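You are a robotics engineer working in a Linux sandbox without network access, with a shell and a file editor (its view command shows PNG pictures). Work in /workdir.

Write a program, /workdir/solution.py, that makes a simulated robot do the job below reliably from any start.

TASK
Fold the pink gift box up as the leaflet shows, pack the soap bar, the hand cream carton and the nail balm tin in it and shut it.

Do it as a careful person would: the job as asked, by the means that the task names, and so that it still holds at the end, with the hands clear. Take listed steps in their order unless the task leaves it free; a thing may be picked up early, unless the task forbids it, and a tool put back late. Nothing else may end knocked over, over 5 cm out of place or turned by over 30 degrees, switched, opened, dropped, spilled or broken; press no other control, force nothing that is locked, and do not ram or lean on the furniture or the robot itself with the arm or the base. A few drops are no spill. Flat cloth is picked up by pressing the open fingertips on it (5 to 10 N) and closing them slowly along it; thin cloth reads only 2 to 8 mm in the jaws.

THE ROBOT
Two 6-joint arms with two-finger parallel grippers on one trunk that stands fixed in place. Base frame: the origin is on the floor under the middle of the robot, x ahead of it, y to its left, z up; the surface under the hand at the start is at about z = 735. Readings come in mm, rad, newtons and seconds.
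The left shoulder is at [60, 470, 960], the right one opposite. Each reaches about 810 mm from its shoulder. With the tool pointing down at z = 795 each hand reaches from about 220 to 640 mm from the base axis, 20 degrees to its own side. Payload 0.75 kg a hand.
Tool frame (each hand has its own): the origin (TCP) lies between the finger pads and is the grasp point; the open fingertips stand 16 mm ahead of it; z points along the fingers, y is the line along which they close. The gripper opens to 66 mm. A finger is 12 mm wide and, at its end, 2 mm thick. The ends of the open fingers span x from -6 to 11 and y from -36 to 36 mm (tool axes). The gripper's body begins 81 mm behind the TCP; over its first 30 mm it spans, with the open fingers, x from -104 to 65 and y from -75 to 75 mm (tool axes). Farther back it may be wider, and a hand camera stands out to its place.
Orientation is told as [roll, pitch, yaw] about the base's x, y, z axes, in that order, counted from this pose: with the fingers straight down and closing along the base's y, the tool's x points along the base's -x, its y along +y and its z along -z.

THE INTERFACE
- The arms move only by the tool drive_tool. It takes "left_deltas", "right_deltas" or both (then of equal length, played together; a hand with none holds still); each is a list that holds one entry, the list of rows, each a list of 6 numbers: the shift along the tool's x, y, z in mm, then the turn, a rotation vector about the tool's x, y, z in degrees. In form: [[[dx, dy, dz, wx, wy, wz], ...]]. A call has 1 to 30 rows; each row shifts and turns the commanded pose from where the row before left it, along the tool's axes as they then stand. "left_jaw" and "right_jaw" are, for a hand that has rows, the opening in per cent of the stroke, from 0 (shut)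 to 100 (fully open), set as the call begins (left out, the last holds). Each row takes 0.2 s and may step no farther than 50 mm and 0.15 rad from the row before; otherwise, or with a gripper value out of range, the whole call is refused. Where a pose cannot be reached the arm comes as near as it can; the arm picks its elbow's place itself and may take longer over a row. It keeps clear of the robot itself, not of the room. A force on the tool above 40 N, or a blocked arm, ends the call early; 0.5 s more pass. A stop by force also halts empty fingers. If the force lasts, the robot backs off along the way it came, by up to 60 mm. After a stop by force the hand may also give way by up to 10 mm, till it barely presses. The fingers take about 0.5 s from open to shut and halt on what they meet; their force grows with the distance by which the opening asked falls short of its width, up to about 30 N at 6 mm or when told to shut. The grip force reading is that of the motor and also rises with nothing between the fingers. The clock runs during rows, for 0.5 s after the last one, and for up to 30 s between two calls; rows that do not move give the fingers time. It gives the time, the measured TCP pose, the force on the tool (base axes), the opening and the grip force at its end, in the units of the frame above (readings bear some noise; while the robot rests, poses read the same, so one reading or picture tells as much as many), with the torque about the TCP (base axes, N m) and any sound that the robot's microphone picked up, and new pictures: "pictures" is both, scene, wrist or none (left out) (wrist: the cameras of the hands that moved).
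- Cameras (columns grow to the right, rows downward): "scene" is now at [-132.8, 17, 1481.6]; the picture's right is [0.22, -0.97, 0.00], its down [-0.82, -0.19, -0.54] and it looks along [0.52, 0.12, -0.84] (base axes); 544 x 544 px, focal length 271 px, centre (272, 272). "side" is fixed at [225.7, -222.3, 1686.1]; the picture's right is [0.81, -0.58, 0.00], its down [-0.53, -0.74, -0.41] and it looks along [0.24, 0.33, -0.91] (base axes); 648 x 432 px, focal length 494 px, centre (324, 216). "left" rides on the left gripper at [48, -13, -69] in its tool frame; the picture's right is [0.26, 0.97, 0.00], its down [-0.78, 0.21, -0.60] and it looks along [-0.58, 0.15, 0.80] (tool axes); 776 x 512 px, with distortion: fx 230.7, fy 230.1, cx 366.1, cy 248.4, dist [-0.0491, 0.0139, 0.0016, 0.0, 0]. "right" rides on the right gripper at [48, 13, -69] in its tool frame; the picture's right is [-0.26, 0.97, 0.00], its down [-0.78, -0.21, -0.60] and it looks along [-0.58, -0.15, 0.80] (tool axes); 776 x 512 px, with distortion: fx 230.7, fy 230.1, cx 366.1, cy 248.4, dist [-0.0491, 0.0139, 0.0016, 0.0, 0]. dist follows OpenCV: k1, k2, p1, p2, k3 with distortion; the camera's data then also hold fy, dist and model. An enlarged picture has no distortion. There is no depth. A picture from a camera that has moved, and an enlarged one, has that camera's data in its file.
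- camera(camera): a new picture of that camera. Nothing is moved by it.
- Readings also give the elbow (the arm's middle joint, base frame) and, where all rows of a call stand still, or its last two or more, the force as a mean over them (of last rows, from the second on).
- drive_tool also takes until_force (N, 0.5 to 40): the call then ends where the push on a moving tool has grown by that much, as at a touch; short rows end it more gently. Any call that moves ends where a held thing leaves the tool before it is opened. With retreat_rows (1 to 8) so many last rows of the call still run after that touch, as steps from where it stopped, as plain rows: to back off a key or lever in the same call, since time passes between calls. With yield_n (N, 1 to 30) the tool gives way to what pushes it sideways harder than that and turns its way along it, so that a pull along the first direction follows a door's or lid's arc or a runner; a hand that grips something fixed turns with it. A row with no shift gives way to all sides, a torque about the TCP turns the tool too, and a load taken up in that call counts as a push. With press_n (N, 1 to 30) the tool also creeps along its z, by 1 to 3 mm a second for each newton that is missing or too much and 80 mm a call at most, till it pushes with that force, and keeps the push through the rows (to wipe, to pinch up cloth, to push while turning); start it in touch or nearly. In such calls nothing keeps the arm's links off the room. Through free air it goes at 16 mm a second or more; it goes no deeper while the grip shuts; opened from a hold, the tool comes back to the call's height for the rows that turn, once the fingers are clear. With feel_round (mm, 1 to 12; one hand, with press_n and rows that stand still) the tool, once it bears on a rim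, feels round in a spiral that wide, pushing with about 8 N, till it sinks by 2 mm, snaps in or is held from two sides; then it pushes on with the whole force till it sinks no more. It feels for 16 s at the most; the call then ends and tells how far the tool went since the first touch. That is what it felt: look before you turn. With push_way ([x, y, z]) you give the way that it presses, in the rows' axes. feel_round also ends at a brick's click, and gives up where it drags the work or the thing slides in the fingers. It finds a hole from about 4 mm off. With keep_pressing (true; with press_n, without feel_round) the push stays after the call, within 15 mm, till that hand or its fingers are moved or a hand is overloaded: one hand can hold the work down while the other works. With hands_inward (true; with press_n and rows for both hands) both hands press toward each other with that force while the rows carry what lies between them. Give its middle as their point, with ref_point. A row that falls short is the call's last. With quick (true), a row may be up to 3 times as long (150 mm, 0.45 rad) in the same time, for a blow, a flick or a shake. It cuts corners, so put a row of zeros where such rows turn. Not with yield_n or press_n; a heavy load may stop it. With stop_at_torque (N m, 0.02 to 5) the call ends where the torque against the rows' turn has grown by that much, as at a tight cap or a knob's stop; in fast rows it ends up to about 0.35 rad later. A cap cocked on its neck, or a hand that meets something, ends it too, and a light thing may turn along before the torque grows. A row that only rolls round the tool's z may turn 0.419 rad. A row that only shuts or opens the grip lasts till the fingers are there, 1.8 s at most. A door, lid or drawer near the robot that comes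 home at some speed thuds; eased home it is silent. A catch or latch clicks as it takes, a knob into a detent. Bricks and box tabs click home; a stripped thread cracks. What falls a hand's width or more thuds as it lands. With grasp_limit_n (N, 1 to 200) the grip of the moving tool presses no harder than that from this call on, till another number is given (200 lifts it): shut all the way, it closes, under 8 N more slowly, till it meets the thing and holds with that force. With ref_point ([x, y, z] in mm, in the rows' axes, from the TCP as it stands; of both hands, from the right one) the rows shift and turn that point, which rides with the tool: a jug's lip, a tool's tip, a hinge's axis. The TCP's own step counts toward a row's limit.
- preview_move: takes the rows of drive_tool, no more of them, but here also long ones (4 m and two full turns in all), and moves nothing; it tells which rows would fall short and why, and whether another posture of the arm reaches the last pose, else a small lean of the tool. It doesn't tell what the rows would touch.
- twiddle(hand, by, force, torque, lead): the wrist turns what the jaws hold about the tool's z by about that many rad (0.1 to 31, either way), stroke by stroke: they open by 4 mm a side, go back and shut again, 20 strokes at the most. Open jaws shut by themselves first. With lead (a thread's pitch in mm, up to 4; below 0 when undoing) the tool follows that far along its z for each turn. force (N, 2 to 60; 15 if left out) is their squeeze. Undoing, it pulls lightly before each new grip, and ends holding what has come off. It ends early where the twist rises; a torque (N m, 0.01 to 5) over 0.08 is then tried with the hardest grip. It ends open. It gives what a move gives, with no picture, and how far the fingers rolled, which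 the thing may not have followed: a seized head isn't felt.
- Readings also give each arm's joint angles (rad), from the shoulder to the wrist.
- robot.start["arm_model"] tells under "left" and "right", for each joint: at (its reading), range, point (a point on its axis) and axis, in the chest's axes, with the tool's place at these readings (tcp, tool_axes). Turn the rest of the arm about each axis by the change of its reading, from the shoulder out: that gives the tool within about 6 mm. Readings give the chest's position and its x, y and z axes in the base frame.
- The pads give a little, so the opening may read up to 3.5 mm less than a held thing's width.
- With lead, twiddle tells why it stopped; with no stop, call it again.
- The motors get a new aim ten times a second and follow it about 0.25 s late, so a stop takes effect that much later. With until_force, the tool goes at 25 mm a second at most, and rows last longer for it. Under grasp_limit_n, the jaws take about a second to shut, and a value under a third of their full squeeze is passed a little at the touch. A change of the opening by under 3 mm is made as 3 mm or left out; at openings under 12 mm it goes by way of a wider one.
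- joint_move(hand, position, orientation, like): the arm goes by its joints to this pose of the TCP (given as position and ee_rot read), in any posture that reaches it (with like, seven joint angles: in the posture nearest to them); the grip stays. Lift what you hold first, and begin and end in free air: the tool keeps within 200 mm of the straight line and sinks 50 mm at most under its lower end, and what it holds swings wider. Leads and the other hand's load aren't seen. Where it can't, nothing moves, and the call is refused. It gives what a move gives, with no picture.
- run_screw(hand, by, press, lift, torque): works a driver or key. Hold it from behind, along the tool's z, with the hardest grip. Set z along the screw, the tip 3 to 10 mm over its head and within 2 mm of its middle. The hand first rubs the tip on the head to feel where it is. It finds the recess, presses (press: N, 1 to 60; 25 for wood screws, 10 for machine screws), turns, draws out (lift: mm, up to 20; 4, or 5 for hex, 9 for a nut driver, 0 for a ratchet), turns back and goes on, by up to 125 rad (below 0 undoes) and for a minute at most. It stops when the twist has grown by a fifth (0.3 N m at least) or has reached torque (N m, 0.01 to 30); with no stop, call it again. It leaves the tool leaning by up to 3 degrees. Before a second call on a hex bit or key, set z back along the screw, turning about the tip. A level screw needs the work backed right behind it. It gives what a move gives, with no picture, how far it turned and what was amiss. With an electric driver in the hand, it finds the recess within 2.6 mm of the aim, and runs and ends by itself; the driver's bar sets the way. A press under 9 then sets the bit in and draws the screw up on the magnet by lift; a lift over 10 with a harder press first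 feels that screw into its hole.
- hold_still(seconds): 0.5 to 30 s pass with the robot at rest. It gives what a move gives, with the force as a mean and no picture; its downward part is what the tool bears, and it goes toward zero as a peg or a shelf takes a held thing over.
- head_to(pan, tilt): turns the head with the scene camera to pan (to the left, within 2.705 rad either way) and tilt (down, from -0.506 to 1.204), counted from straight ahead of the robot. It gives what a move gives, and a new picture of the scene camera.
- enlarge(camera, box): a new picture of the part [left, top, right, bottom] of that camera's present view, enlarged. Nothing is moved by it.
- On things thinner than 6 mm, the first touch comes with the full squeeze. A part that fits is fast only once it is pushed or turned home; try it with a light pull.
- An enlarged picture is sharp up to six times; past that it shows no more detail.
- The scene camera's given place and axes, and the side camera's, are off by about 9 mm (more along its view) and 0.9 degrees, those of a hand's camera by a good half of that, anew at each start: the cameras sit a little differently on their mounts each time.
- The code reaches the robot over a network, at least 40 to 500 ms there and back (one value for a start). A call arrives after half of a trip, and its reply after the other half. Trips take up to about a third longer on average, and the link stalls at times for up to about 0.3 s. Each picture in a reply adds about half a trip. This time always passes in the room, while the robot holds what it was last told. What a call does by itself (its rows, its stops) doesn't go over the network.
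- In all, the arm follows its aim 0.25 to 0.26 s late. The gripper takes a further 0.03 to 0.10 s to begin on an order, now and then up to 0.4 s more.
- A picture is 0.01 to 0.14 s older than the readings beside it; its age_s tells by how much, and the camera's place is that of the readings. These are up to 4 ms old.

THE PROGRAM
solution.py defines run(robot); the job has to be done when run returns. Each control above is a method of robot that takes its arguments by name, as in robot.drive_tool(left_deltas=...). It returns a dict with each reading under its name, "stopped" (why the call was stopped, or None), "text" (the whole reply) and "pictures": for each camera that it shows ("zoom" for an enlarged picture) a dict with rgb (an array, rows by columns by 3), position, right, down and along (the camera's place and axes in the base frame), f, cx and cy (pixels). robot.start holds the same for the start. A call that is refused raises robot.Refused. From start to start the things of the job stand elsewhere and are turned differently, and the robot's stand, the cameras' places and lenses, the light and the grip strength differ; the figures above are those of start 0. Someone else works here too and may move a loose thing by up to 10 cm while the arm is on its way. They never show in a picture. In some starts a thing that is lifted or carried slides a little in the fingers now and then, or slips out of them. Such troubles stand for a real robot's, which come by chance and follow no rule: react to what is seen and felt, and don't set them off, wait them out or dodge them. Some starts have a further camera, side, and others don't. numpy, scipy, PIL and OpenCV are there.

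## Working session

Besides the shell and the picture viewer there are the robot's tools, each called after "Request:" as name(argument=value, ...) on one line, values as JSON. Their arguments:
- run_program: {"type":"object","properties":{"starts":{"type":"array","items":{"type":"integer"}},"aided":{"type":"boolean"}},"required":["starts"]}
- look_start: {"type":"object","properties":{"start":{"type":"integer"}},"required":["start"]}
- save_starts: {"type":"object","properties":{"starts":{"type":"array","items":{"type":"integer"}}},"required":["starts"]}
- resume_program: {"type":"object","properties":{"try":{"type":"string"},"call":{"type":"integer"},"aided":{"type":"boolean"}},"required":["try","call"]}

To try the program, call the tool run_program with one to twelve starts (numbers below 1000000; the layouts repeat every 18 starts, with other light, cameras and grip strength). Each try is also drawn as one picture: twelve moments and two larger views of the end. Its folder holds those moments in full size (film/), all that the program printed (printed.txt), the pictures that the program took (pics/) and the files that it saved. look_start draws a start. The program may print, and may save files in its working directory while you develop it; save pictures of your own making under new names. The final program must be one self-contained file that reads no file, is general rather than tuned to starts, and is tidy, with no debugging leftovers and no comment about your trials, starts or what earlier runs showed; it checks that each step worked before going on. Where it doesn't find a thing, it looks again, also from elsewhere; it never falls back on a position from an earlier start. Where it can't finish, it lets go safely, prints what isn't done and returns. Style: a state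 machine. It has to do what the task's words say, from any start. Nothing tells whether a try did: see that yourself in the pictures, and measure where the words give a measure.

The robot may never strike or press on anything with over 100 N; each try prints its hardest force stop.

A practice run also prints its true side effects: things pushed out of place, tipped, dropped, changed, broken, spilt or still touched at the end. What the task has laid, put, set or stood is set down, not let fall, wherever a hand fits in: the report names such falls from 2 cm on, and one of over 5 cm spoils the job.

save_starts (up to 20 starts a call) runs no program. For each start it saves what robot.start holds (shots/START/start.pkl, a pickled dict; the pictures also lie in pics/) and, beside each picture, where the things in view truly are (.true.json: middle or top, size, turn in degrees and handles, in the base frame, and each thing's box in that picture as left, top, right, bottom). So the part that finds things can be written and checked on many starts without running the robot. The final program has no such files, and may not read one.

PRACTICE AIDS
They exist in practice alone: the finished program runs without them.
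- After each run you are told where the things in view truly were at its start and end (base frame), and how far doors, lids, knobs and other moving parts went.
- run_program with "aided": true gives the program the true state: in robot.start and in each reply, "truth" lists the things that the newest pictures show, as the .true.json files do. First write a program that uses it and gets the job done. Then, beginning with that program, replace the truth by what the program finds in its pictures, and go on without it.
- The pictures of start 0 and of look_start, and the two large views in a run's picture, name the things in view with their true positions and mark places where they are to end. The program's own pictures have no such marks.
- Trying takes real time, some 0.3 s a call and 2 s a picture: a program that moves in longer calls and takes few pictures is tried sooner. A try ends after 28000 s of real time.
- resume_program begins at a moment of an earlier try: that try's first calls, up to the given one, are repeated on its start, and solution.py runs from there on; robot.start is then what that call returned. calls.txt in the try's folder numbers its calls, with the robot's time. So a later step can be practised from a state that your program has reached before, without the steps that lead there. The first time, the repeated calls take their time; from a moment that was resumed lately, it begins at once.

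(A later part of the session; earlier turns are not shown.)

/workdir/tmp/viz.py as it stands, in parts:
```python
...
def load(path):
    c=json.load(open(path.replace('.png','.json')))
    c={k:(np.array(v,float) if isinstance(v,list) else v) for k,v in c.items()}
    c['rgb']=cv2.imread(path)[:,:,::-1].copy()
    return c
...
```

```bash
cd /workdir && cat dev/devkit.py dev/prim.py dev/e18.py
```

```text
import pickle
np.set_printoptions(suppress=True,linewidth=200,precision=1)
NAMES={'pink gift box left side':'left','pink gift box right side':'right','pink gift box front wall':'front','pink gift box wall top':'rim','pink gift box inner wall':'inner','pink gift box back wall':'back','pink gift box lid':'lid','pink gift box lid flap':'flap','pink gift box left lid wing':'left wing','pink gift box right lid wing':'right wing','pink gift box left front ear':'left front ear','pink gift box right front ear':'right front ear','pink gift box left back ear':'left back ear','pink gift box right back ear':'right back ear'}
def true_box(reply):
    T={t['name']:t for t in reply.get('truth',[])}
    ang={NAMES[n]:t['now'] for n,t in T.items() if n in NAMES}
    b=T.get('pink gift box')
    return b,ang
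def tool_R(box,yaw,lean_to=0,lean=0):
    "yaw 0: tool x toward box -y; fingers point toward box azimuth lean_to by lean"
    R=turn(vec(sind(lean_to),-cosd(lean_to),0),lean)@turn(UP,yaw+90)@TOOL_DOWN
    return box.R@R
def lens(p):
    v=View(p); v.rgb=v.smooth=v.light=v.pink=None; return v
class Count:
    def __init__(s,r,n=0): s._r=r; s.n=n; s.start=r.start; s.Refused=r.Refused
    def __getattr__(s,k):
        f=getattr(s._r,k)
        def g(**kw): s.n+=1; return f(**kw)
        return g
def _plain(o,memo):
    if isinstance(o,dict): return {'__d':[(_plain(k,memo),_plain(v,memo)) for k,v in o.items()]}
    if isinstance(o,(list,tuple)): return type(o)(_plain(v,memo) for v in o)
    if type(o).__name__ in globals() and hasattr(o,'__dict__') and not isinstance(o,np.ndarray):
        if id(o) in memo: return {'__r':id(o)}
        memo[id(o)]=1
        return {'__c':type(o).__name__,'id':id(o),'v':_plain({k:v for k,v in o.__dict__.items() if k not in('robot','reply','out','rgb','smooth','light','pink')},memo)}
    return o
def _build(o,memo):
    if isinstance(o,dict):
        if '__d' in o: return {_build(k,memo):_build(v,memo) for k,v in o['__d']}
        if '__r' in o: return memo[o['__r']]
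        x=memo[o['id']]=object.__new__(globals()[o['__c']]); x.__dict__.update(_build(o['v'],memo)); return x
    if isinstance(o,(list,tuple)): return type(o)(_build(v,memo) for v in o)
    return o
def resume(robot):
    import base64
    m=object.__new__(Dev); m.__dict__.update(_build(pickle.loads(base64.b64decode(CK)),{})); m.robot=Count(robot,CKN); m.reply=robot.start; m.out=open('out.txt','w'); m.fixtures=[PLATFORM]; m.carton=getattr(m,'carton',None) or Carton(m.box); return m
class Dev(Planner):
    def __init__(s,robot):
        super().__init__(Count(robot)); s.cams={k:lens(robot.start['pictures'][k]) for k in('scene','side')}; s.L=s.arms['left']; s.R=s.arms['right']; s.out=open('out.txt','w')
    def say(s,*a): print(*a,file=s.out); s.out.flush()
    def park_q(s,arm): return s.posture(arm,Pose((330,arm.sign*400,980),TOOL_DOWN))
    def calib(s):
        for arm in s.arms.values():
            arm.mount,q=find_mount(s.robot.start['pictures'][arm.side],arm.sign)
        b,_=true_box(s.robot.start); P=np.array(POSES); k=np.argmin(np.abs(P[:,:2]-b['centre'][:2]).sum(1))
        s.box=box=box_pose(P[k,0],P[k,1],np.degrees(P[k,2])); s.carton=Carton(box)
        s.swing({a:s.park_q(a) for a in s.arms.values()})
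        for arm in s.arms.values():
            d=np.degrees(np.arctan2(*(box.p-arm.pivots[1])[1::-1]))-np.degrees(P[k,2])
            for (x,y,z),yaw,lt,ln in (((0,110,190),0,d,15 if arm.sign>0 else 35),((-arm.sign*30,70,110),-50*arm.sign,d,20),((arm.sign*10,90,120),50*arm.sign,d+60,25),((-arm.sign*50,60,110),0,d-60,25),((0,130,100),0,d,10),((60,40,130),20,d+30,30)):
                q=s.posture(arm,tool_pose(box((x,y,z)),tool_R(box,yaw,lt,ln)))
                if q is None or q[4]<0.25: s.say('skip',arm.side,x,y,z,q); continue
                s.swing({arm:q})
                v=View(s.robot.camera(camera=arm.side)['pictures'][arm.side],arm.camera_pose())
                pose,W,n=fit_flat(v,box,(30,20,12,6,3,3))
                arm.sightings.append((arm.q,pose,W)); e=arm.calibrate()
                s.say(arm.side,n,v.pose.twist_to(pose)[:3],e,(arm.q-q)*1000)
            s.swing({arm:s.park_q(arm)})
            s.say((arm.errors/ERROR_SPREAD),arm.droop)
    def dump(s,name):
        d={k:v for k,v in s.__dict__.items() if k not in('robot','reply','out')}
        open(f'ck_{name}_{s.robot.n}.pkl','wb').write(pickle.dumps(_plain(d,{})))
    def shot(s,tag='',cam='side',w=200,at=(0,30,20)):
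        c=s.cams[cam]; u=c.project(s.box(at)); k=c.focal[0]/np.linalg.norm(s.box(at)-c.pose.p); h=w*k*c.size[1]/c.size[0]; w=w*k
        u=np.clip(u,[w+1,h+1],np.array(c.size)-[w+1,h+1])
        r=s.robot.enlarge(camera=cam,box=[int(u[0]-w),int(u[1]-h),int(u[0]+w),int(u[1]+h)])
        b,ang=true_box(r)
        s.say(tag,'|',b and (b['centre'],b['yaw'],b['tilt']),{k:v for k,v in ang.items() if abs(v)>0.5})
        return r
    def tip(s,arm,at=TIP): return s.box.inv()(arm.true_pose()(at))
POSES=[[322.6542, 89.7177, -0.9133], [359.2501, 98.5343, -1.1374], [311.5915, 27.4133, -1.3888], [337.2598, 19.2706, -0.8961], [326.2471, 66.864, -0.9494], [343.6553, 33.2092, -1.2382], [333.7727, 70.3689, -0.9584], [329.5497, 217.1344, -0.5335], [326.5962, 226.9468, -0.966], [354.2162, 64.5819, -1.0117], [359.8326, -26.5564, -0.8777], [337.3098, 142.2777, -0.4513], [261.3836, 169.7177, -0.8503], [274.2034, 148.5849, -1.4049], [279.7234, -8.7714, -1.8111], [359.7877, 235.8676, -0.9612], [316.0995, 255.331, -1.1564], [334.6753, 166.4034, -0.8915]]
def brief(ang): return ' '.join(f"{''.join(w[0] for w in k.split()) if ' ' in k else k[:3]}={ang[k]:.0f}" for k in PANELS if abs(ang.get(k,0))>1.5)
def wshot(m,arm,tag=''):
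    r=m.robot.camera(camera=arm.side); b,ang=true_box(r)
    m.say(tag,'|',b and (b['centre'],b['yaw'],b['tilt']),brief(ang))
    return ang

def truth_carton(reply,old):
    T={t['name']:t for t in reply.get('truth',[])}
    b,ang=true_box(reply)
    c=Carton(old.pose,{**old.angles,**ang}); obs=[]
    for n,t in T.items():
        if n in NAMES:
            k=NAMES[n]; o=np.array(PANELS[k][3]); mid=(o.min(0)+o.max(0))/2
            if k in('front','back','lid','left','right') or 'ear' in k:
                obs.append((c.pose.inv()(c.frame(k)(vec(*mid,0))),vec(*t['centre'])))
    if len(obs)<2: return c
    A,B=np.array(obs).swapaxes(0,1)
    y0=np.degrees(np.arctan2(old.pose.R[1,0],old.pose.R[0,0]))
    f=least_squares(lambda x:(box_pose(*x)(A)-B)[:,:2].ravel(),[old.pose.p[0],old.pose.p[1],y0])
    c.pose=box_pose(*f.x); return c
def look(m,tag='',cam='scene',w=230,at=(0,30,40)):
    m.box=m.carton.pose
    c=m.cams[cam]; u=c.project(m.box(at)); k=c.focal[0]/np.linalg.norm(m.box(at)-c.pose.p); h=w*k*c.size[1]/c.size[0]; w=w*k
    u=np.clip(u,[w+1,h+1],np.array(c.size)-[w+1,h+1])
    r=m.robot.enlarge(camera=cam,box=[int(u[0]-w),int(u[1]-h),int(u[0]+w),int(u[1]+h)])
    new=truth_carton(r,m.carton); d=m.carton.pose.inv()@new.pose; b,_=true_box(r)
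    m.say(tag,'| moved',d.p[:2],np.degrees(rotvec(d.R))[2].round(1),'tilt',b and b['tilt'],brief(new.angles))
    m.carton=new; m.box=new.pose
    return r
def why(m,plans,stages,n=3):
    ranked=m.rank(plans); m.say('why: ranked',len(ranked),'of',len(plans))
    rows=[]
    for p in ranked[:60]:
        T=[]
        for pose,gap,bulk,st in zip(p.poses,p.gaps,p.bulk,stages):
            pts=pose(hand_points(gap)); fa=bulk[-7:]
            T.append([pts[-len(BODY_POINTS):,2].min()-TABLE-6,min(f.distance(pts) for f in m.fixtures)-6,min(f.distance(fa) for f in m.fixtures)-FOREARM+5,hand_distance(pose,gap,st.shunned)*2-2,hand_distance(pose,gap,st.everything,False)-4,cdist(fa,st.everything[::6]).min()-FOREARM])
        rows.append((np.min(T),p,np.array(T)))
    for r,p,T in sorted(rows,key=lambda x:-x[0])[:n]:
        report(m,p,'  '); m.say('    table,fix,forefix,finger,body,fore',T.min(0),T.argmin(0))

def axes_of(z,y):
    z=unit(z); y=unit(y-z*(y@z)); return np.c_[cross(y,z),y,z]
def report(m,p,tag): m.say(tag,p.arm.side,{k:round(float(v),1) for k,v in p.__dict__.items() if k not in('arm','poses','path','effort','bulk') and np.isscalar(v)},'q',p.path[0],p.path[-1])
def grip(m,arm): return m.reply[arm.side+'_gripper_force']
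def pointing(azimuth,lean): return vec(cosd(azimuth)*sind(lean),sind(azimuth)*sind(lean),-cosd(lean))
SKIN=Solid(finger_corners(1,0,60)).edge_points(1.5)
def skin(finger,gap): return (SKIN+(0,gap/2,0))*(1,finger,1)
def overlap(points,carton,name):
    "how far points stand through a panel from its outer side"
    local=carton.frame(name).inv()(points)
    edges=PANEL_EDGES[name]
    inside=(local[:,:2]@edges[:,:2].T+edges[:,2]<0).all(1)
    return local[inside,2].max(initial=-FAR)+CARD/2
PANEL_EDGES={n:ConvexHull(p[3]).equations for n,p in PANELS.items()}
def press_on(carton,name,spot,R,finger,gap):
    "the tool pose at which one finger, its tip over `spot`, just touches the panel's outer face"
    names=(name,) if isinstance(name,str) else name
    frame=carton.frame(names[0])
    pose=tool_pose(frame(vec(*spot,0)),R,TIP+(0,finger*(gap/2+.4),0))
    points=pose(skin(finger,gap))
    if gap<1: points=np.vstack([points,pose(skin(-finger,gap))])
    return pose.shifted(-frame.R[:,2]*max(overlap(points,carton,n) for n in names if n==names[0] or carton.angles['inner']<3))
def start_wall(m,name):
    s=-1 if name=='left' else 1
    def pose(y,pitch,flip,roll,gap,a=5.5,z=CARD):
        R=turn((0,-s,0),roll)@turn((1,0,0),pitch)@axes_of(-UP,vec(flip*s,0,0))
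        down=R.T@-UP
        at=vec(3.5+4.85*np.sign(down[0])*(abs(pitch)>3),-flip*(gap/2-0.4),16)
        return m.carton.pose@tool_pose((s*(86-a),y,z),R,at)
    ROLL=30
    plans=[Plan(arm,[pose(y,pitch,flip,-2,66,9,25),pose(y,pitch,flip,-2,66,9),pose(y,pitch,flip,ROLL/2,56),pose(y,pitch,flip,ROLL,54)],(66,66,56,54),(pitch/20)**2+(y/40)**2,y=y,pitch=pitch,flip=flip)
        for arm in m.arms.values() for y in(-30,0,30) for pitch in range(-36,37,12) for flip in(1,-1)]
    touch=('floor',name,name+' front ear',name+' back ear')
    stages=[Stage(m.carton.bent({name:a}),touch) for a in(0,0,18,33)]
    p=m.choose(plans,stages,name); report(m,p,name); arm=p.arm
    P=lambda *a,**k:pose(p.y,p.pitch,p.flip,*a,**k)
    def tips():
        T=m.carton.pose.inv()@arm.true_pose(); c=[T(finger_corners(f,arm.gap)[:4]) for f in(-p.flip,p.flip)]
        return [k[k[:,2].argmin()] for k in c]
    def log(t): m.say(t,*tips(),m.carton.pose.R.T@arm.force,arm.gap,grip(m,arm))
    let_go(m); m.park(m.other(arm))
    m.travel(arm,p.path[0],61)
    inward=-s*m.carton.pose.R[:,0]
    m.move(arm,P(2.5,61,2,10),free=True); log('hover')
    m.move(arm,P(2.5,61,2),speed=2,rest=0)
    m.move(arm,push=np.linspace(arm.push,(0,0,-4),3),rest=1); log('inner'); zi=tips()[0][2]
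    m.move(arm,P(-4,61,2,4.3),speed=5,push=(0,0,-3)); log('outer'); zo=tips()[1][2]
    level=np.degrees((zo+0.4-zi)/60); m.say('level',level)
    for extra in(0,3,6,9):
        m.move(arm,P(-4,61,11+extra,4.3),speed=3,push=2*inward-2*UP); log('slid')
        if s*tips()[1][0]<136.5: break
    a=86-s*tips()[0][0]
    m.move(arm,P(level,61,a),speed=5,push=2*inward-7*UP); log('level')
    m.move(arm,jaw=57,rest=2); log('closed')
    a=86-s*tips()[0][0]
    m.move(arm,P(8,58,a),speed=5,push=-7*UP); log(8)
    m.move(arm,P(ROLL,56,a),speed=5,jaw=53.5); log(ROLL); wshot(m,arm,'up')
    m.robot.hold_still(seconds=4)
    m.move(arm,P(ROLL,66,a+2),jaw=66,rest=1,push=(0,0,0))
    m.move(arm,P(ROLL,66,a+2,30))
    look(m,'started')
TIPS=np.vstack([finger_corners(1,0)[:4],finger_corners(-1,0)[:4]])
def pin_plans(m,arm,spots):
    plans=[]
    for lean in(0,15,27,38,48):
        for az in range(0,360,30) if lean else(0,):
          for yaw in range(0,360,45):
            R=axes_of(pointing(az,lean),vec(cosd(yaw),sind(yaw),0))
            at=TIPS[(TIPS@R.T)[:,2].argmin()]
            for x,y,c in spots:
                g=m.carton.pose@tool_pose((x,y,CARD),R,at)
                plans.append(Plan(arm,[g.shifted(UP*25),g],0,(lean/40)**2+c,x=x,y=y,lean=lean,az=az,yaw=yaw))
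    return plans
def pin(m,p,force=8):
    arm=p.arm; report(m,p,'pin')
    m.travel(arm,p.path[0],0)
    g=p.poses[1]
    m.move(arm,g.shifted(UP*8),free=True); m.move(arm,g.shifted(UP*.5),speed=2)
    m.move(arm,push=np.linspace(arm.push,(0,0,-force),3),rest=1); m.say('pinned',arm.force)
    m.holder=arm; m.hold_at=(p.x,p.y)
def let_go(m):
    arm=getattr(m,'holder',None)
    if arm:
        m.move(arm,arm.true_pose().shifted(UP*3),push=(0,0,0),rest=0); m.move(arm,arm.true_pose().shifted(UP*25)); m.holder=None
def team(m,build,spots,flat,what):
    "build(arms) -> plans, stages"
    import time; t0=time.process_time()
    plans,stages=build(list(m.arms.values()))
    holder=getattr(m,'holder',None)
    works=[p for arm in m.arms.values() for p in m.best([p for p in plans if p.arm is arm],stages,count=16)]
    if not works: why(m,plans,stages); raise Trouble('no hand for '+what)
    moving=Stage(m.carton,flat); moving.shunned=np.vstack([moving.shunned]+[s.everything[i%2::2] for i,s in enumerate(stages)]); 
    moving.everything=moving.shunned=moving.shunned[moving.shunned[:,2]>TABLE+CARD+1]
    t1=time.process_time()
    cost,p,h=m.pair(works,m.rank([p for arm in m.arms.values() for p in pin_plans(m,arm,spots)]),[moving,moving])
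    m.say('planning',round(t1-t0,1),round(time.process_time()-t1,1),'cost',cost)
    if holder and any(np.hypot(x-m.hold_at[0],y-m.hold_at[1])<1 for x,y,c in spots) and m.clearance(holder.true_pose(),holder.gap,m.bulk(holder)[-7:],moving)>0:
        keep=m.best([q for q in build([m.other(holder)])[0]],stages,m.bulk(holder))
        if keep and keep[0].cost<cost+2: report(m,keep[0],what+' (kept)'); return keep[0]
    if h is None: raise Trouble('no hold for '+what)
    worker=p.arm
    let_go(m); m.park(worker); pin(m,h)
    look(m,'held')
    plans,stages=build([worker])
    p=m.choose(plans,stages,what,m.bulk(h.arm)); report(m,p,what); m.say('apart',apart(p.bulk[None],m.bulk(h.arm))); return p
import copy
FLOOR_SPOTS=[(x,y,0) for x in(-60,-20,20,60) for y in(-35,0,35)]
def push_wall(m,name,top=144,hold=10):
    s=-1 if name=='left' else 1; gap=30
    def build(arms):
        c=m.carton; a0=c.angles[name]; plans=[]
        angles=[a0,a0,a0,30,50,72,95,120,top]
        states=[c.bent({name:a}) for a in angles]
        for lean in(12,22,32,42):
          for skew in(-60,-40,-20,0,20,40,60):
            for twist in(-25,0,25):
              for flip in(1,-1):
                R=c.pose.R@axes_of(pointing(90+90*s+skew,lean),flip*s*vec(cosd(twist),sind(twist),0))
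                inward=-s*c.pose.R[:,0]
                corners=finger_corners(flip,gap,20); tip,rise=corners[:4]@R.T,(corners[4:]-corners[:4])@R.T/20
                k=((tip+10*rise)@(inward+UP)).argmax()
                ramp=np.degrees(np.arctan2(-rise[k]@inward,rise[k,2]))
                if ramp<5: continue
                depth=(min(20,52.5*sind(a0)-3.5)-(tip[k,2]-tip[:,2].min()))/rise[k,2]
                at=R.T@(tip[k]+depth*rise[k])
                def edge(c,bias): return tool_pose(c.frame(name)(vec(s*(138.5-bias),0,-CARD/2)),R,at)
                out=edge(c,0).shifted(-(9+depth*np.tan(np.radians(ramp)))*inward)
                poses=[out.shifted(UP*25),out]+[edge(st,3) for st in states[2:5]]+[press_on(st,name,(s*127,0),R,flip,gap) for st in states[5:]]
                for y in(-35,0,35):
                    ps=[p.shifted(c.pose.R[:,1]*y) for p in poses]
                    plans+=[Plan(arm,ps,gap,(max(0,30-ramp)/15)**2+(skew/60)**2+(twist/30)**2+(y/50)**2,y=y,lean=lean,skew=skew,twist=twist,flip=flip,ramp=ramp) for arm in arms]
        return plans,[Stage(st,(name,name+' front ear',name+' back ear')) for st in states]
    p=team(m,build,FLOOR_SPOTS,('floor',),name); arm=p.arm
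    m.travel(arm,p.path[0],gap)
    m.move(arm,p.poses[1].shifted(UP*6),free=True); m.move(arm,p.poses[1],speed=3); m.move(arm,p.poses[2],speed=3)
    m.move(arm,*p.poses[3:5],speed=4); m.move(arm,*p.poses[5:],speed=6)
    m.robot.hold_still(seconds=hold); m.say(m.carton.pose.R.T@arm.force); wshot(m,arm,'top')
    m.move(arm,*p.poses[-2:-5:-1],speed=10)
    m.move(arm,p.poses[-4].shifted(UP*45))
    look(m,'wall')
FLAT_SPOTS=[(x,y,0) for x in(-50,0,50) for y in(-145,-90,0,90,150)]
def clamp(carton,name,spot,inward,pitch,flip):
    "tool pose with the fingertips on both faces of a panel at `spot`, pointing along `inward` turned by pitch"
    F=carton.frame(name); n=F.R[:,2]
    return tool_pose(F(vec(*spot,0)),turn(n,pitch)@axes_of(F.R@vec(*inward,0),flip*n))
def swivel_ear(m,name,top=148,hold=10):
    wall=PANELS[name][0]; s=-1 if wall=='left' else 1; e=-1 if 'front' in name else 1
    def build(arms):
        c=m.carton; plans=[]; a0=c.angles[name]
        angles=[a0,a0,30,60,90,120,top,90]
        states=[c.bent({name:a}) for a in angles]
        for pitch in(-30,-20,-10,0,10,20,30):
            for flip in(1,-1):
                poses=[clamp(st,name,(s*121,e*94),(-s,0),pitch,flip) for st in states]
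                for i in(0,-1): poses[i]=poses[i].shifted(-poses[i].R[:,2]*35)
                plans+=[Plan(arm,poses,[24,24,2,2,2,2,2,16],(pitch/30)**2,pitch=pitch,flip=flip) for arm in arms]
        return plans,[Stage(st,(name,)) for st in states]
    p=team(m,build,FLAT_SPOTS,('floor','front','rim','inner','back','lid','left wing','right wing','flap'),name); arm=p.arm
    c=m.carton
    P=lambda a:clamp(c.bent({name:a}),name,(s*121,e*94),(-s,0),p.pitch,p.flip)
    m.travel(arm,p.path[0],24)
    m.move(arm,p.poses[1],speed=10,free=True)
    m.move(arm,jaw=0,rest=2); m.say('clamped',arm.gap,grip(m,arm))
    m.move(arm,*[P(a) for a in np.linspace(c.angles[name],top,16)[1:]],speed=22); m.say(c.pose.R.T@arm.force,arm.gap)
    m.robot.hold_still(seconds=hold); wshot(m,arm,'top')
    m.move(arm,*[P(a) for a in np.linspace(top,88,6)[1:]],speed=26,rest=0)
    m.move(arm,jaw=16)
    m.move(arm,p.poses[-1],speed=12)
    look(m,name)
def tip_up(m,name,angle=60,hold=8,goal=None):
    "clamps a side wall and pitches the box about the front or back crease"
    e=-1 if name=='front' else 1
    c=m.carton; there=Carton(goal or c.pose,c.angles)
    def pitched(a):
        return Carton(pivot(there.pose((0,e*59.5,CARD/2)),there.pose.R[:,0],-e*a)@there.pose,{**c.angles,name:a})
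    states=[c,c,there,pitched(angle/2),pitched(angle),there]
    plans=[]; 
    for wall,s in(('left',-1),('right',1)):
        own=[]
        for pitch in range(-50,51,10):
            for flip in(1,-1):
              for y in(-15,0,15):
                poses=[clamp(st,wall,(s*120,y),(-s,0),pitch,flip) for st in states]
                for i in(0,-1): poses[i]=poses[i].shifted(-poses[i].R[:,2]*35)
                own+=[Plan(arm,poses,[24,24,2,2,2,16],(pitch/50)**2+(y/30)**2,pitch=pitch,flip=flip,s=s,y=y,wall=wall) for arm in m.arms.values()]
        plans+=m.best(own,[Stage(st,(wall,)) for st in states])
    p=min(plans,key=lambda p:p.cost); arm=p.arm; wall=p.__dict__.pop('wall'); report(m,p,'tip up')
    P=lambda st:clamp(st,wall,(p.s*120,p.y),(-p.s,0),p.pitch,p.flip)
    let_go(m); m.park(m.other(arm)); m.travel(arm,p.path[0],24)
    m.move(arm,p.poses[1],speed=10,free=True)
    m.move(arm,jaw=0,rest=2); m.say('clamped',arm.gap,grip(m,arm))
    if goal: m.move(arm,P(there).shifted(UP*2),speed=10); m.carton=there; look(m,'dragged')
    m.move(arm,*[P(pitched(a)) for a in np.linspace(0,angle,8)[1:]],speed=14); m.say(c.pose.R.T@arm.force,arm.gap)
    m.robot.hold_still(seconds=hold); wshot(m,arm,'top')
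    m.move(arm,*[P(pitched(a)) for a in np.linspace(angle,0,8)[1:]],speed=14)
    m.move(arm,jaw=16)
    m.move(arm,p.poses[-1],speed=12)
    look(m,'tipped')
BACK_SPOTS=[(x,y,(y>100)*3) for x in(-65,-30,30,65) for y in(30,85,150)]
BACK_FLAT=('floor','back','lid','left wing','right wing','flap')
def curled(c,front,curl): return c.bent({'front':front,'rim':curl/2,'inner':curl/2})
def raise_front(m):
    GAP=44
    def build(arms):
        c=m.carton; a0=c.angles['front']; plans=[]
        lift=[c.bent({'front':a}) for a in (a0,a0,a0,a0+12,a0+24,68,80)]
        bend=[curled(c,*k) for k in((80,0),(97,0),(85,20),(70,48),(62,75),(58,40),(58,40))]
        for x in(-55,-25,25,55):
          for lean in(0,12,24):
            for pitch in(-30,-15,0,15,30):
              for flip in(1,-1):
                poses=[]
                for st in lift:
                    k=(st.angles['front']-a0)/(80-a0)
                    R=c.pose.R@turn((1,0,0),lean+(10-lean)*k)@turn((0,1,0),pitch)@axes_of(-UP,vec(0,flip,0))
                    depth=14+10*k
                    poses.append(tool_pose(st.frame('inner')(vec(x,-167.1+2*(1-k),0)),R,TIP+vec(0,-flip*(GAP/2-.4+.095*depth),-depth)))
                poses[1]=poses[1].shifted(c.pose.R@vec(0,-10-14*np.tan(np.radians(lean+5)),0)); poses[0]=poses[1].shifted(UP*30)
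                poses+=[clamp(st,'inner',(x,-141),(0,1),pitch,flip) for st in bend]
                poses[-1]=poses[-1].shifted(-poses[-1].R[:,2]*40)
                plans+=[Plan(arm,poses,[GAP]*7+[4]*5+[24]*2,((12-lean)/20)**2+(pitch/30)**2,x=x,lean=lean,pitch=pitch,flip=flip) for arm in arms]
        return plans,[Stage(st,('inner',)) for st in lift+bend]
    p=team(m,build,BACK_SPOTS,BACK_FLAT,'front'); arm=p.arm
    def log(t): m.say(t,m.tip(arm),m.carton.pose.R.T@arm.force,arm.gap,grip(m,arm)); wshot(m,arm)
    m.travel(arm,p.path[0],GAP)
    m.move(arm,p.poses[1],speed=8,free=True); m.move(arm,p.poses[2],speed=4); log('in')
    m.move(arm,*p.poses[3:7],speed=6); log('up')
    m.move(arm,p.poses[7],speed=12,jaw=0,rest=2); log('clamp')
    m.move(arm,p.poses[8],speed=8); m.robot.hold_still(seconds=5); log('97')
    m.move(arm,*p.poses[9:12],speed=12); m.robot.hold_still(seconds=8); log('bent')
    m.move(arm,p.poses[12],speed=14); m.move(arm,jaw=24); m.move(arm,p.poses[13],speed=12)
    look(m,'raised')
def roll_front(m):
    def build(arms):
        c=m.carton; a0=c.angles['front']; b0=c.angles['rim']+c.angles['inner']; plans=[]
        # front, curl, radius, gap
        KEYS=[(a0-10,b0,39,0),(a0-10,b0,39,0),(a0+4,b0+6,39,0),(76,b0+18,39,16),(84,72,40,36),(86,92,40,60),(88,115,40,60),(90,135,41,46),(90,152,42,32),(90,166,42,20),(90,180,42,8)]
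        states=[curled(c,*k[:2]) for k in KEYS]
        for x in(-40,-15,15,40):
            for pitch in(-30,-15,0,15,30):
              for flip in(1,-1):
                R=c.pose.R@turn((0,1,0),pitch)@axes_of(-UP,vec(0,flip,0))
                poses=[press_on(st,'inner',(x,-116.2-k[2]),R,flip,k[3]) for k,st in zip(KEYS,states)]
                poses[0]=poses[0].shifted(UP*30)
                plans+=[Plan(arm,poses,[k[3] for k in KEYS],(pitch/30)**2,x=x,pitch=pitch,flip=flip) for arm in arms]
        return plans,[Stage(st,('front','rim','inner','left front ear','right front ear')) for st in [c,c]+states[2:]]
    p=team(m,build,BACK_SPOTS,BACK_FLAT,'roll'); arm=p.arm
    def log(t): m.say(t,m.tip(arm,TIP+(0,p.flip*arm.gap/2,0)),m.carton.pose.R.T@arm.force,arm.gap,grip(m,arm),m.reply['text'][-100:] if 'click' in m.reply['text'] else ''); wshot(m,arm)
    m.travel(arm,p.path[0],0)
    m.move(arm,p.poses[1],speed=8,free=True)
    for i in range(2,len(p.poses)): m.move(arm,p.poses[i],speed=7,jaw=p.gaps[i]); log(i)
    m.move(arm,jaw=0,rest=3); log('pinch')
    m.move(arm,jaw=24); log('open')
    m.move(arm,p.poses[-1].shifted(-p.poses[-1].R[:,2]*65),speed=12)
    look(m,'rolled')
def run(robot):
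    m=resume(robot)
    tip_up(m,'front',angle=66,goal=box_pose(372,25,-68)); m.dump('tipped')
    raise_front(m); m.dump('raised')
    roll_front(m); m.dump('rolled')
FAKE={'tipped':{'front':33},'raised':{'front':57,'rim':17,'inner':17}}
```

```bash
cd /workdir && ls runs/023_start5 runs/023_start5/pics | head -80; cut -c1-260 runs/023_start5/out.txt; tail -30 runs/023_start5/calls.txt | cut -c1-300; cat dev/fake.py; cat sheet.py
```

```text
runs/023_start5:
calls.txt
ck_raised_208.pkl
ck_rolled_234.pkl
ck_tipped_183.pkl
film
film.png
out.txt
pics
printed.txt
solution.py

runs/023_start5/pics:
204_zoom.json
204_zoom.png
215_zoom.json
215_zoom.png
218_left.json
218_left.png
223_zoom.json
223_zoom.png
229_zoom.json
229_zoom.png
235_right.json
235_right.png
237_right.json
237_right.png
239_right.json
239_right.png
242_right.json
242_right.png
246_right.json
246_right.png
250_zoom.json
250_zoom.png
254_right.json
254_right.png
256_right.json
256_right.png
258_right.json
258_right.png
260_right.json
260_right.png
262_right.json
262_right.png
264_right.json
264_right.png
266_right.json
266_right.png
268_right.json
268_right.png
271_right.json
271_right.png
273_right.json
273_right.png
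275_right.json
275_right.png
277_zoom.json
277_zoom.png
tip up left {'cost': 3.4, 'room': 9.0, 'pitch': -50.0, 'flip': 1.0, 's': -1.0, 'y': 0.0} q [ 0.6  0.9  1.3  0.7  1.6 -2.5] [ 0.5  0.9  1.2  0.7  1.6 -2.4]
clamped 0.8 19.9
dragged | moved [-2.1 -0.3] -0.2 tilt 1 lef=85 lfe=88 lbe=87 rig=85 rfe=87 rbe=88
[-0.3  0.2  2.4] 1.2
top | ([339.0, 14.0, 794.0], -67.0, 66) fro=63 rim=2 lef=85 lfe=87 lbe=87 rig=85 rfe=87 rbe=88
tipped | moved [-0.4  0.6] 0.2 tilt 0 fro=33 lef=86 lfe=87 lbe=87 rig=85 rfe=87 rbe=88
planning 0.2 0.6 cost 5.346457496529047
pin left {'cost': 0.2, 'room': 27.0, 'x': -65.0, 'y': 85.0, 'lean': 15.0, 'az': 300.0, 'yaw': 180.0} q [0.6 0.8 1.4 0.4 1.  0.9] [0.6 0.8 1.4 0.4 1.  0.9]
pinned [-3.5  2.4 11.7]
held | moved [3.4 2.4] -0.7 tilt 0 fro=33 lef=82 lfe=87 lbe=87 rig=85 rfe=87 rbe=88
front right {'cost': 5.2, 'room': 10.1, 'x': 55.0, 'lean': 0.0, 'pitch': 30.0, 'flip': 1.0} q [0.9 0.4 2.  0.7 0.6 1.6] [0.8 0.5 1.7 0.6 1.  1.7]
apart [71.5]
in [  47.7 -125.    48.1] [ 0.5 -3.   1. ] 44.0 0.3
 | ([375.0, 25.0, 736.0], -69.0, 0) fro=33 lef=82 lbe=87 rig=85 rfe=87 rbe=88
up [ 41.7 -51.3  88.3] [ 1.5 -2.6  1.5] 44.4 0.7
 | ([375.0, 25.0, 738.0], -69.0, 2) fro=75 rim=5 inn=4 bac=2 lef=82 lfe=87 lbe=87 rig=85 rfe=88
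clamp [ 48.6 -78.3  82. ] [-3.   2.4  0.3] 1.2 20.0
 | ([380.0, 24.0, 738.0], -66.0, 2) fro=64 rim=6 inn=6 bac=2 lef=82 lfe=89 lbe=87 rig=85 rfe=89
97 [ 46.7 -54.4  82.6] [-0.6 -2.9  4.5] 1.2 20.0
 | ([380.0, 24.0, 736.0], -66.0, 0) fro=84 rim=7 inn=6 lef=82 lfe=89 lbe=87 rig=85 rfe=89
bent [ 47.3 -69.6  65.3] [-1.7 -3.1  1.7] 1.2 20.1
 | ([380.0, 23.0, 738.0], -66.0, 2) fro=49 rim=11 inn=74 bac=2 lef=82 lfe=89 lbe=87 rig=85 rfe=88
raised | moved [4.7 4.3] 3.0 tilt 0 fro=43 inn=42 lef=82 lfe=87 lbe=87 rig=85 rfe=88 rbe=88
planning 0.2 1.0 cost 0.10105196452878176
roll (kept) right {'cost': 0.0, 'room': 18.0, 'x': 40.0, 'pitch': 0.0, 'flip': 1.0} q [ 1.1  0.5  1.6 -0.1  1.   2.3] [ 1.   0.8  1.3 -0.1  1.   2.2]
2 [ 39.4 -98.7  80.2] [ 2.  -3.1  0.2] 0.0 14.8 
 | ([381.0, 22.0, 736.0], -66.0, 0) fro=50 inn=44 lef=82 lfe=89 lbe=87 rig=85 rfe=88
3 [ 37.3 -45.9  78.7] [ 1.2 -3.4 -0.4] 16.0 0.0 
 | ([381.0, 22.0, 736.0], -66.0, 0) fro=78 rim=5 inn=58 lef=82 lfe=89 lbe=87 rig=85 rfe=88
4 [ 37.6 -28.1  71. ] [ 1.4 -3.7  2.8] 35.6 0.0 
 | ([381.0, 22.0, 736.0], -66.0, 0) fro=89 rim=6 inn=64 lef=82 lfe=90 lbe=87 rig=85 rfe=90
5 [ 36.9 -21.1  57.2] [-0.8  1.8  3.6] 60.0 0.5 
 | ([381.0, 22.0, 736.0], -66.0, 0) fro=83 rim=10 inn=89 lef=83 lfe=88 lbe=87 rig=85 rfe=89
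6 [ 37.7 -22.2  38.6] [-0.9  0.4  2.6] 60.0 0.0 
 | ([381.0, 22.0, 736.0], -66.0, 0) fro=87 rim=10 inn=110 lef=86 lfe=89 lbe=87 rig=86 rfe=89
7 [ 37.7 -25.4  25.6] [ 1.3 -1.8  2.3] 46.0 0.1 
 | ([379.0, 22.0, 736.0], -66.0, 0) fro=89 rim=10 inn=126 lef=88 lfe=90 lbe=87 rig=88 rfe=90 rbe=88
8 [ 39.9 -33.4  16. ] [-0.4  1.1  2.9] 32.4 0.7 
 | ([378.0, 23.0, 736.0], -67.0, 0) fro=90 rim=12 inn=136 lef=88 lfe=90 lbe=87 rig=88 rfe=90 rbe=88
9 [ 39.9 -44.3   9.6] [-0.7  4.   2.7] 19.2 1.1 
 | ([377.0, 23.0, 736.0], -67.0, 0) fro=90 rim=32 inn=131 lef=89 lfe=90 lbe=87 rig=89 rfe=90 rbe=88
10 [ 40.7 -53.    9. ] [ 0.9 -0.9  1. ] 9.2 0.9 
 | ([378.0, 23.0, 737.0], -67.0, 1) fro=90 rim=50 inn=126 lef=89 lfe=90 lbe=87 rig=89 rfe=90
pinch [ 40.8 -55.3   9.5] [-1.   0.1 -2.1] 5.2 20.5 
 | ([379.0, 23.0, 737.0], -67.0, 1) fro=90 rim=53 inn=126 lef=89 lfe=90 lbe=87 rig=89 rfe=90
open [ 41.6 -45.    9.5] [-1.7  2.5 -1. ] 24.4 0.8 
 | ([379.0, 23.0, 736.0], -67.0, 0) fro=90 rim=44 inn=123 lef=89 lfe=90 lbe=87 rig=89 rfe=90
rolled | moved [-4.2 -5. ] -3.3 tilt 0 fro=51 rim=27 inn=75 lef=87 lfe=89 lbe=87 rig=86 rfe=88 rbe=88
205 549.0 s drive_tool
206 550.3 s drive_tool
207 552.0 s drive_tool
208 552.2 s enlarge
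209 556.9 s drive_tool
210 558.8 s drive_tool
211 560.8 s drive_tool
212 560.9 s camera
213 563.3 s drive_tool
214 563.5 s camera
215 564.9 s drive_tool
216 565.1 s camera
217 566.7 s drive_tool
218 566.9 s camera
219 568.5 s drive_tool
220 568.7 s camera
221 570.3 s drive_tool
222 570.5 s camera
223 571.9 s drive_tool
224 572.0 s camera
225 573.2 s drive_tool
226 573.4 s camera
227 575.7 s drive_tool
228 575.9 s camera
229 577.5 s drive_tool
230 577.7 s camera
231 579.3 s drive_tool
232 579.5 s camera
233 581.7 s drive_tool
234 581.9 s enlarge
# dry run of solution.py against a kinematic stand-in
import sys,pickle,numpy as np,os
sys.path.insert(0,'/workdir/tmp'); from truth import start
os.makedirs('/tmp/fake',exist_ok=True); src=open('/workdir/solution.py').read(); os.chdir('/tmp/fake')
G={'__name__':'sol'}; exec(compile(src,'/workdir/solution.py','exec'),G)
class Fake:
    class Refused(Exception): pass
    def __init__(s,i): s.start=start(i)
    def __getattr__(s,k): return lambda **kw:{}
def play(self,paths,pushes=None,jaws=None,rest=1,free=False,**o):
    for a,p in paths.items():
        if len(p): a.q=np.array(p[-1]); a.q_goal=a.q.copy()
    for a,g in (jaws or {}).items(): a.gap=g
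    self.reply={'left_gripper_force':0,'right_gripper_force':0,'text':''}
    return True
G['Motion'].play=play; G['wshot']=lambda *a,**k:{}
def look(m,tag='',**k):
    A=m.carton.angles
    if tag=='started': A['left' if A['left']<1 else 'right']=15
    elif tag=='wall': A['left' if A['left']<50 else 'right']=86
    elif tag in A: A[tag]=88
    elif tag in G.get('FAKE',{}): A.update(G['FAKE'][tag])
G['look']=look
try: G['run'](Fake(int(sys.argv[1])))
finally: print(open('out.txt').read())
import sys,glob,cv2,numpy as np
# sheet.py pattern [cols] [slice] [width]
R=sorted(glob.glob('/workdir/runs/*'))[-1]
pat=sys.argv[1] if len(sys.argv)>1 else 'zoom'
F=sorted(glob.glob(pat if '/' in pat else R+f'/pics/*{pat}.png')); cols=int(sys.argv[2]) if len(sys.argv)>2 else 3
if len(sys.argv)>3 and sys.argv[3]!='-': F=eval('F['+sys.argv[3]+']') if ':' in sys.argv[3] else [F[int(i)] for i in sys.argv[3].split(',')]
W=int(sys.argv[4]) if len(sys.argv)>4 else 1320//cols
ims=[]
for f in F:
    im=cv2.imread(f); im=cv2.resize(im,(W,int(W*im.shape[0]/im.shape[1])),interpolation=cv2.INTER_AREA); cv2.putText(im,f.split('/')[-1][:-4],(3,16),0,0.55,(255,0,0),2); ims.append(im)
H=max(i.shape[0] for i in ims); ims=[np.vstack([i,np.zeros((H-i.shape[0],W,3),np.uint8)]) for i in ims]
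while len(ims)%cols: ims.append(ims[0]*0)
cv2.imwrite('/workdir/tmp/a.png',np.vstack([np.hstack(ims[i:i+cols]) for i in range(0,len(ims),cols)]))
```

View /workdir/start0/pics/000_scene.png

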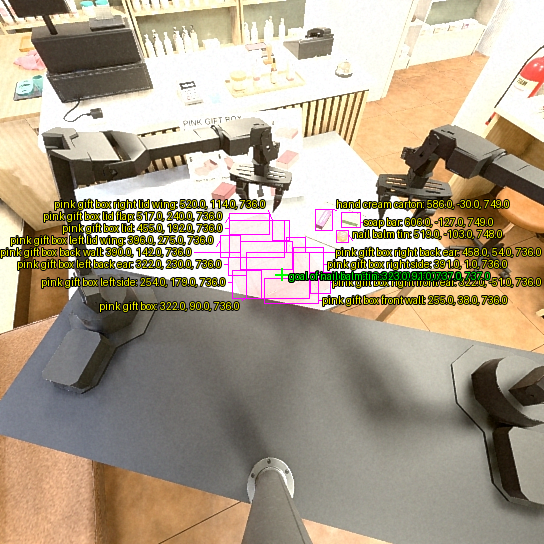

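```bash
cd /workdir && python3 sheet.py right 2 -6: 660; cat runs/023_start5/printed.txt | cut -c1-400 | head -30; python3 - <<'E'
import json
d=json.load(open('/workdir/runs/023_start5/pics/273_right.json')); print(d.keys())
import glob
f=glob.glob('/workdir/shots/5/pics/*scene*.true.json')[0]
for t in json.load(open(f)) if isinstance(json.load(open(f)),list) else json.load(open(f)).items(): print(t)
E
```

```text
HALT stopped in row 2 (right hand): the held thing left the tool; the commanded pose is now the measured one []
dict_keys(['position', 'right', 'down', 'along', 'f', 'cx', 'cy', 'fy', 'dist', 'model', 'age_s'])
('time_s', 0.0)
('things', [{'name': 'pink gift box', 'centre': [344.0, 34.0, 736.0], 'size': [172.0, 119.0, 2.0], 'yaw': -71.0, 'tilt': 0, 'foot_top_z': [735.0, 737.0], 'box': [229, 264, 285, 306]}, {'name': 'soap bar', 'centre': [568.0, -235.0, 749.0], 'size': [62.0, 40.0, 20.0], 'yaw': 152.0, 'tilt': 0, 'foot_top_z': [739.0, 759.0], 'box': [317, 226, 331, 242]}, {'name': 'pink gift box inside', 'top': [345.0, 34.0, 737.0], 'size': [146.0, 86.0], 'yaw': -71.0}, {'name': 'hand cream carton', 'centre': [470.0, -223.0, 749.0], 'size': [90.0, 28.0, 20.0], 'yaw': -126.0, 'tilt': 0, 'foot_top_z': [739.0, 759.0], 'box': [312, 244, 337, 262]}, {'name': 'nail balm tin', 'centre': [517.0, -309.0, 748.0], 'size': [40.0, 40.0, 18.0], 'yaw': 146.0, 'tilt': 0, 'foot_top_z': [739.0, 757.0], 'box': [339, 238, 351, 248]}, {'name': 'gift goods tray', 'centre': [513.0, -252.0, 739.0], 'size': [180.0, 200.0, 9.0], 'yaw': 146.0, 'tilt': 0, 'foot_top_z': [735.0, 744.0], 'box': [298, 223, 362, 272]}, {'name': 'pink gift box back wall', 'centre': [425.0, 62.0, 736.0], 'moves': 'turns', 'axis': [0.33, -0.94, 0.0], 'pivot': [400.0, 53.0, 736.0], 'now': -0.0, 'shut_open': [90.0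, 0.0], 'box': [225, 254, 273, 278]}, {'name': 'pink gift box front wall', 'centre': [263.0, 6.0, 736.0], 'moves': 'turns', 'axis': [-0.33, 0.94, 0.0], 'pivot': [287.0, 14.0, 736.0], 'now': -0.0, 'shut_open': [90.0, 0.0], 'box': [237, 290, 292, 315]}, {'name': 'pink gift box left side', 'centre': [307.0, 140.0, 736.0], 'moves': 'turns', 'axis': [0.94, 0.33, 0.0], 'pivot': [315.0, 115.0, 736.0], 'now': -0.0, 'shut_open': [90.0, 0.0], 'box': [215, 278, 237, 310]}, {'name': 'pink gift box wall top', 'centre': [236.0, -4.0, 736.0], 'moves': 'turns', 'axis': [-0.33, 0.94, 0.0], 'pivot': [238.0, -3.0, 736.0], 'now': -0.0, 'shut_open': [90.0, 0.0], 'box': [256, 303, 291, 315]}, {'name': 'pink gift box left back ear', 'centre': [387.0, 167.0, 736.0], 'handles': [[411.0, 164.0, 736.0]], 'moves': 'turns', 'axis': [0.33, -0.94, 0.0], 'pivot': [361.0, 159.0, 736.0], 'now': 0.0, 'shut_open': [90.0, 0.0], 'box': [213, 267, 228, 282]}, {'name': 'pink gift box right side', 'centre': [380.0, -72.0, 736.0], 'moves': 'turns', 'axis': [-0.94, -0.33, 0.0], 'pivot': [372.0, -48.0, 736.0], 'now': -0.0, 'shut_open': [90.0, 0.0], 'box': [274, 261, 299, 290]}, {'name': 'pink gift box left front ear', 'centre': [225.0, 111.0, 736.0], 'handles': [[207.0, 94.0, 736.0]], 'moves': 'turns', 'axis': [-0.33, 0.94, 0.0], 'pivot': [253.0, 121.0, 736.0], 'now': -0.0, 'shut_open': [90.0, 0.0], 'box': [223, 305, 240, 315]}, {'name': 'pink gift box right back ear', 'centre': [460.0, -44.0, 736.0], 'handles': [[479.0, -33.0, 736.0]], 'moves': 'turns', 'axis': [0.33, -0.94, 0.0], 'pivot': [434.0, -54.0, 736.0], 'now': 0.0, 'shut_open': [90.0, 0.0], 'box': [269, 251, 286, 265]}, {'name': 'pink gift box inner wall', 'centre': [209.0, -13.0, 736.0], 'handles': [[193.0, -19.0, 736.0]], 'moves': 'turns', 'axis': [-0.33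, 0.94, 0.0], 'pivot': [234.0, -4.0, 736.0], 'now': -0.0, 'shut_open': [90.0, 0.0], 'box': [260, 304, 295, 315]}, {'name': 'pink gift box right front ear', 'centre': [298.0, -100.0, 736.0], 'handles': [[276.0, -104.0, 736.0]], 'moves': 'turns', 'axis': [-0.33, 0.94, 0.0], 'pivot': [326.0, -91.0, 736.0], 'now': -0.0, 'shut_open': [90.0, 0.0], 'box': [286, 285, 303, 304]}])
```

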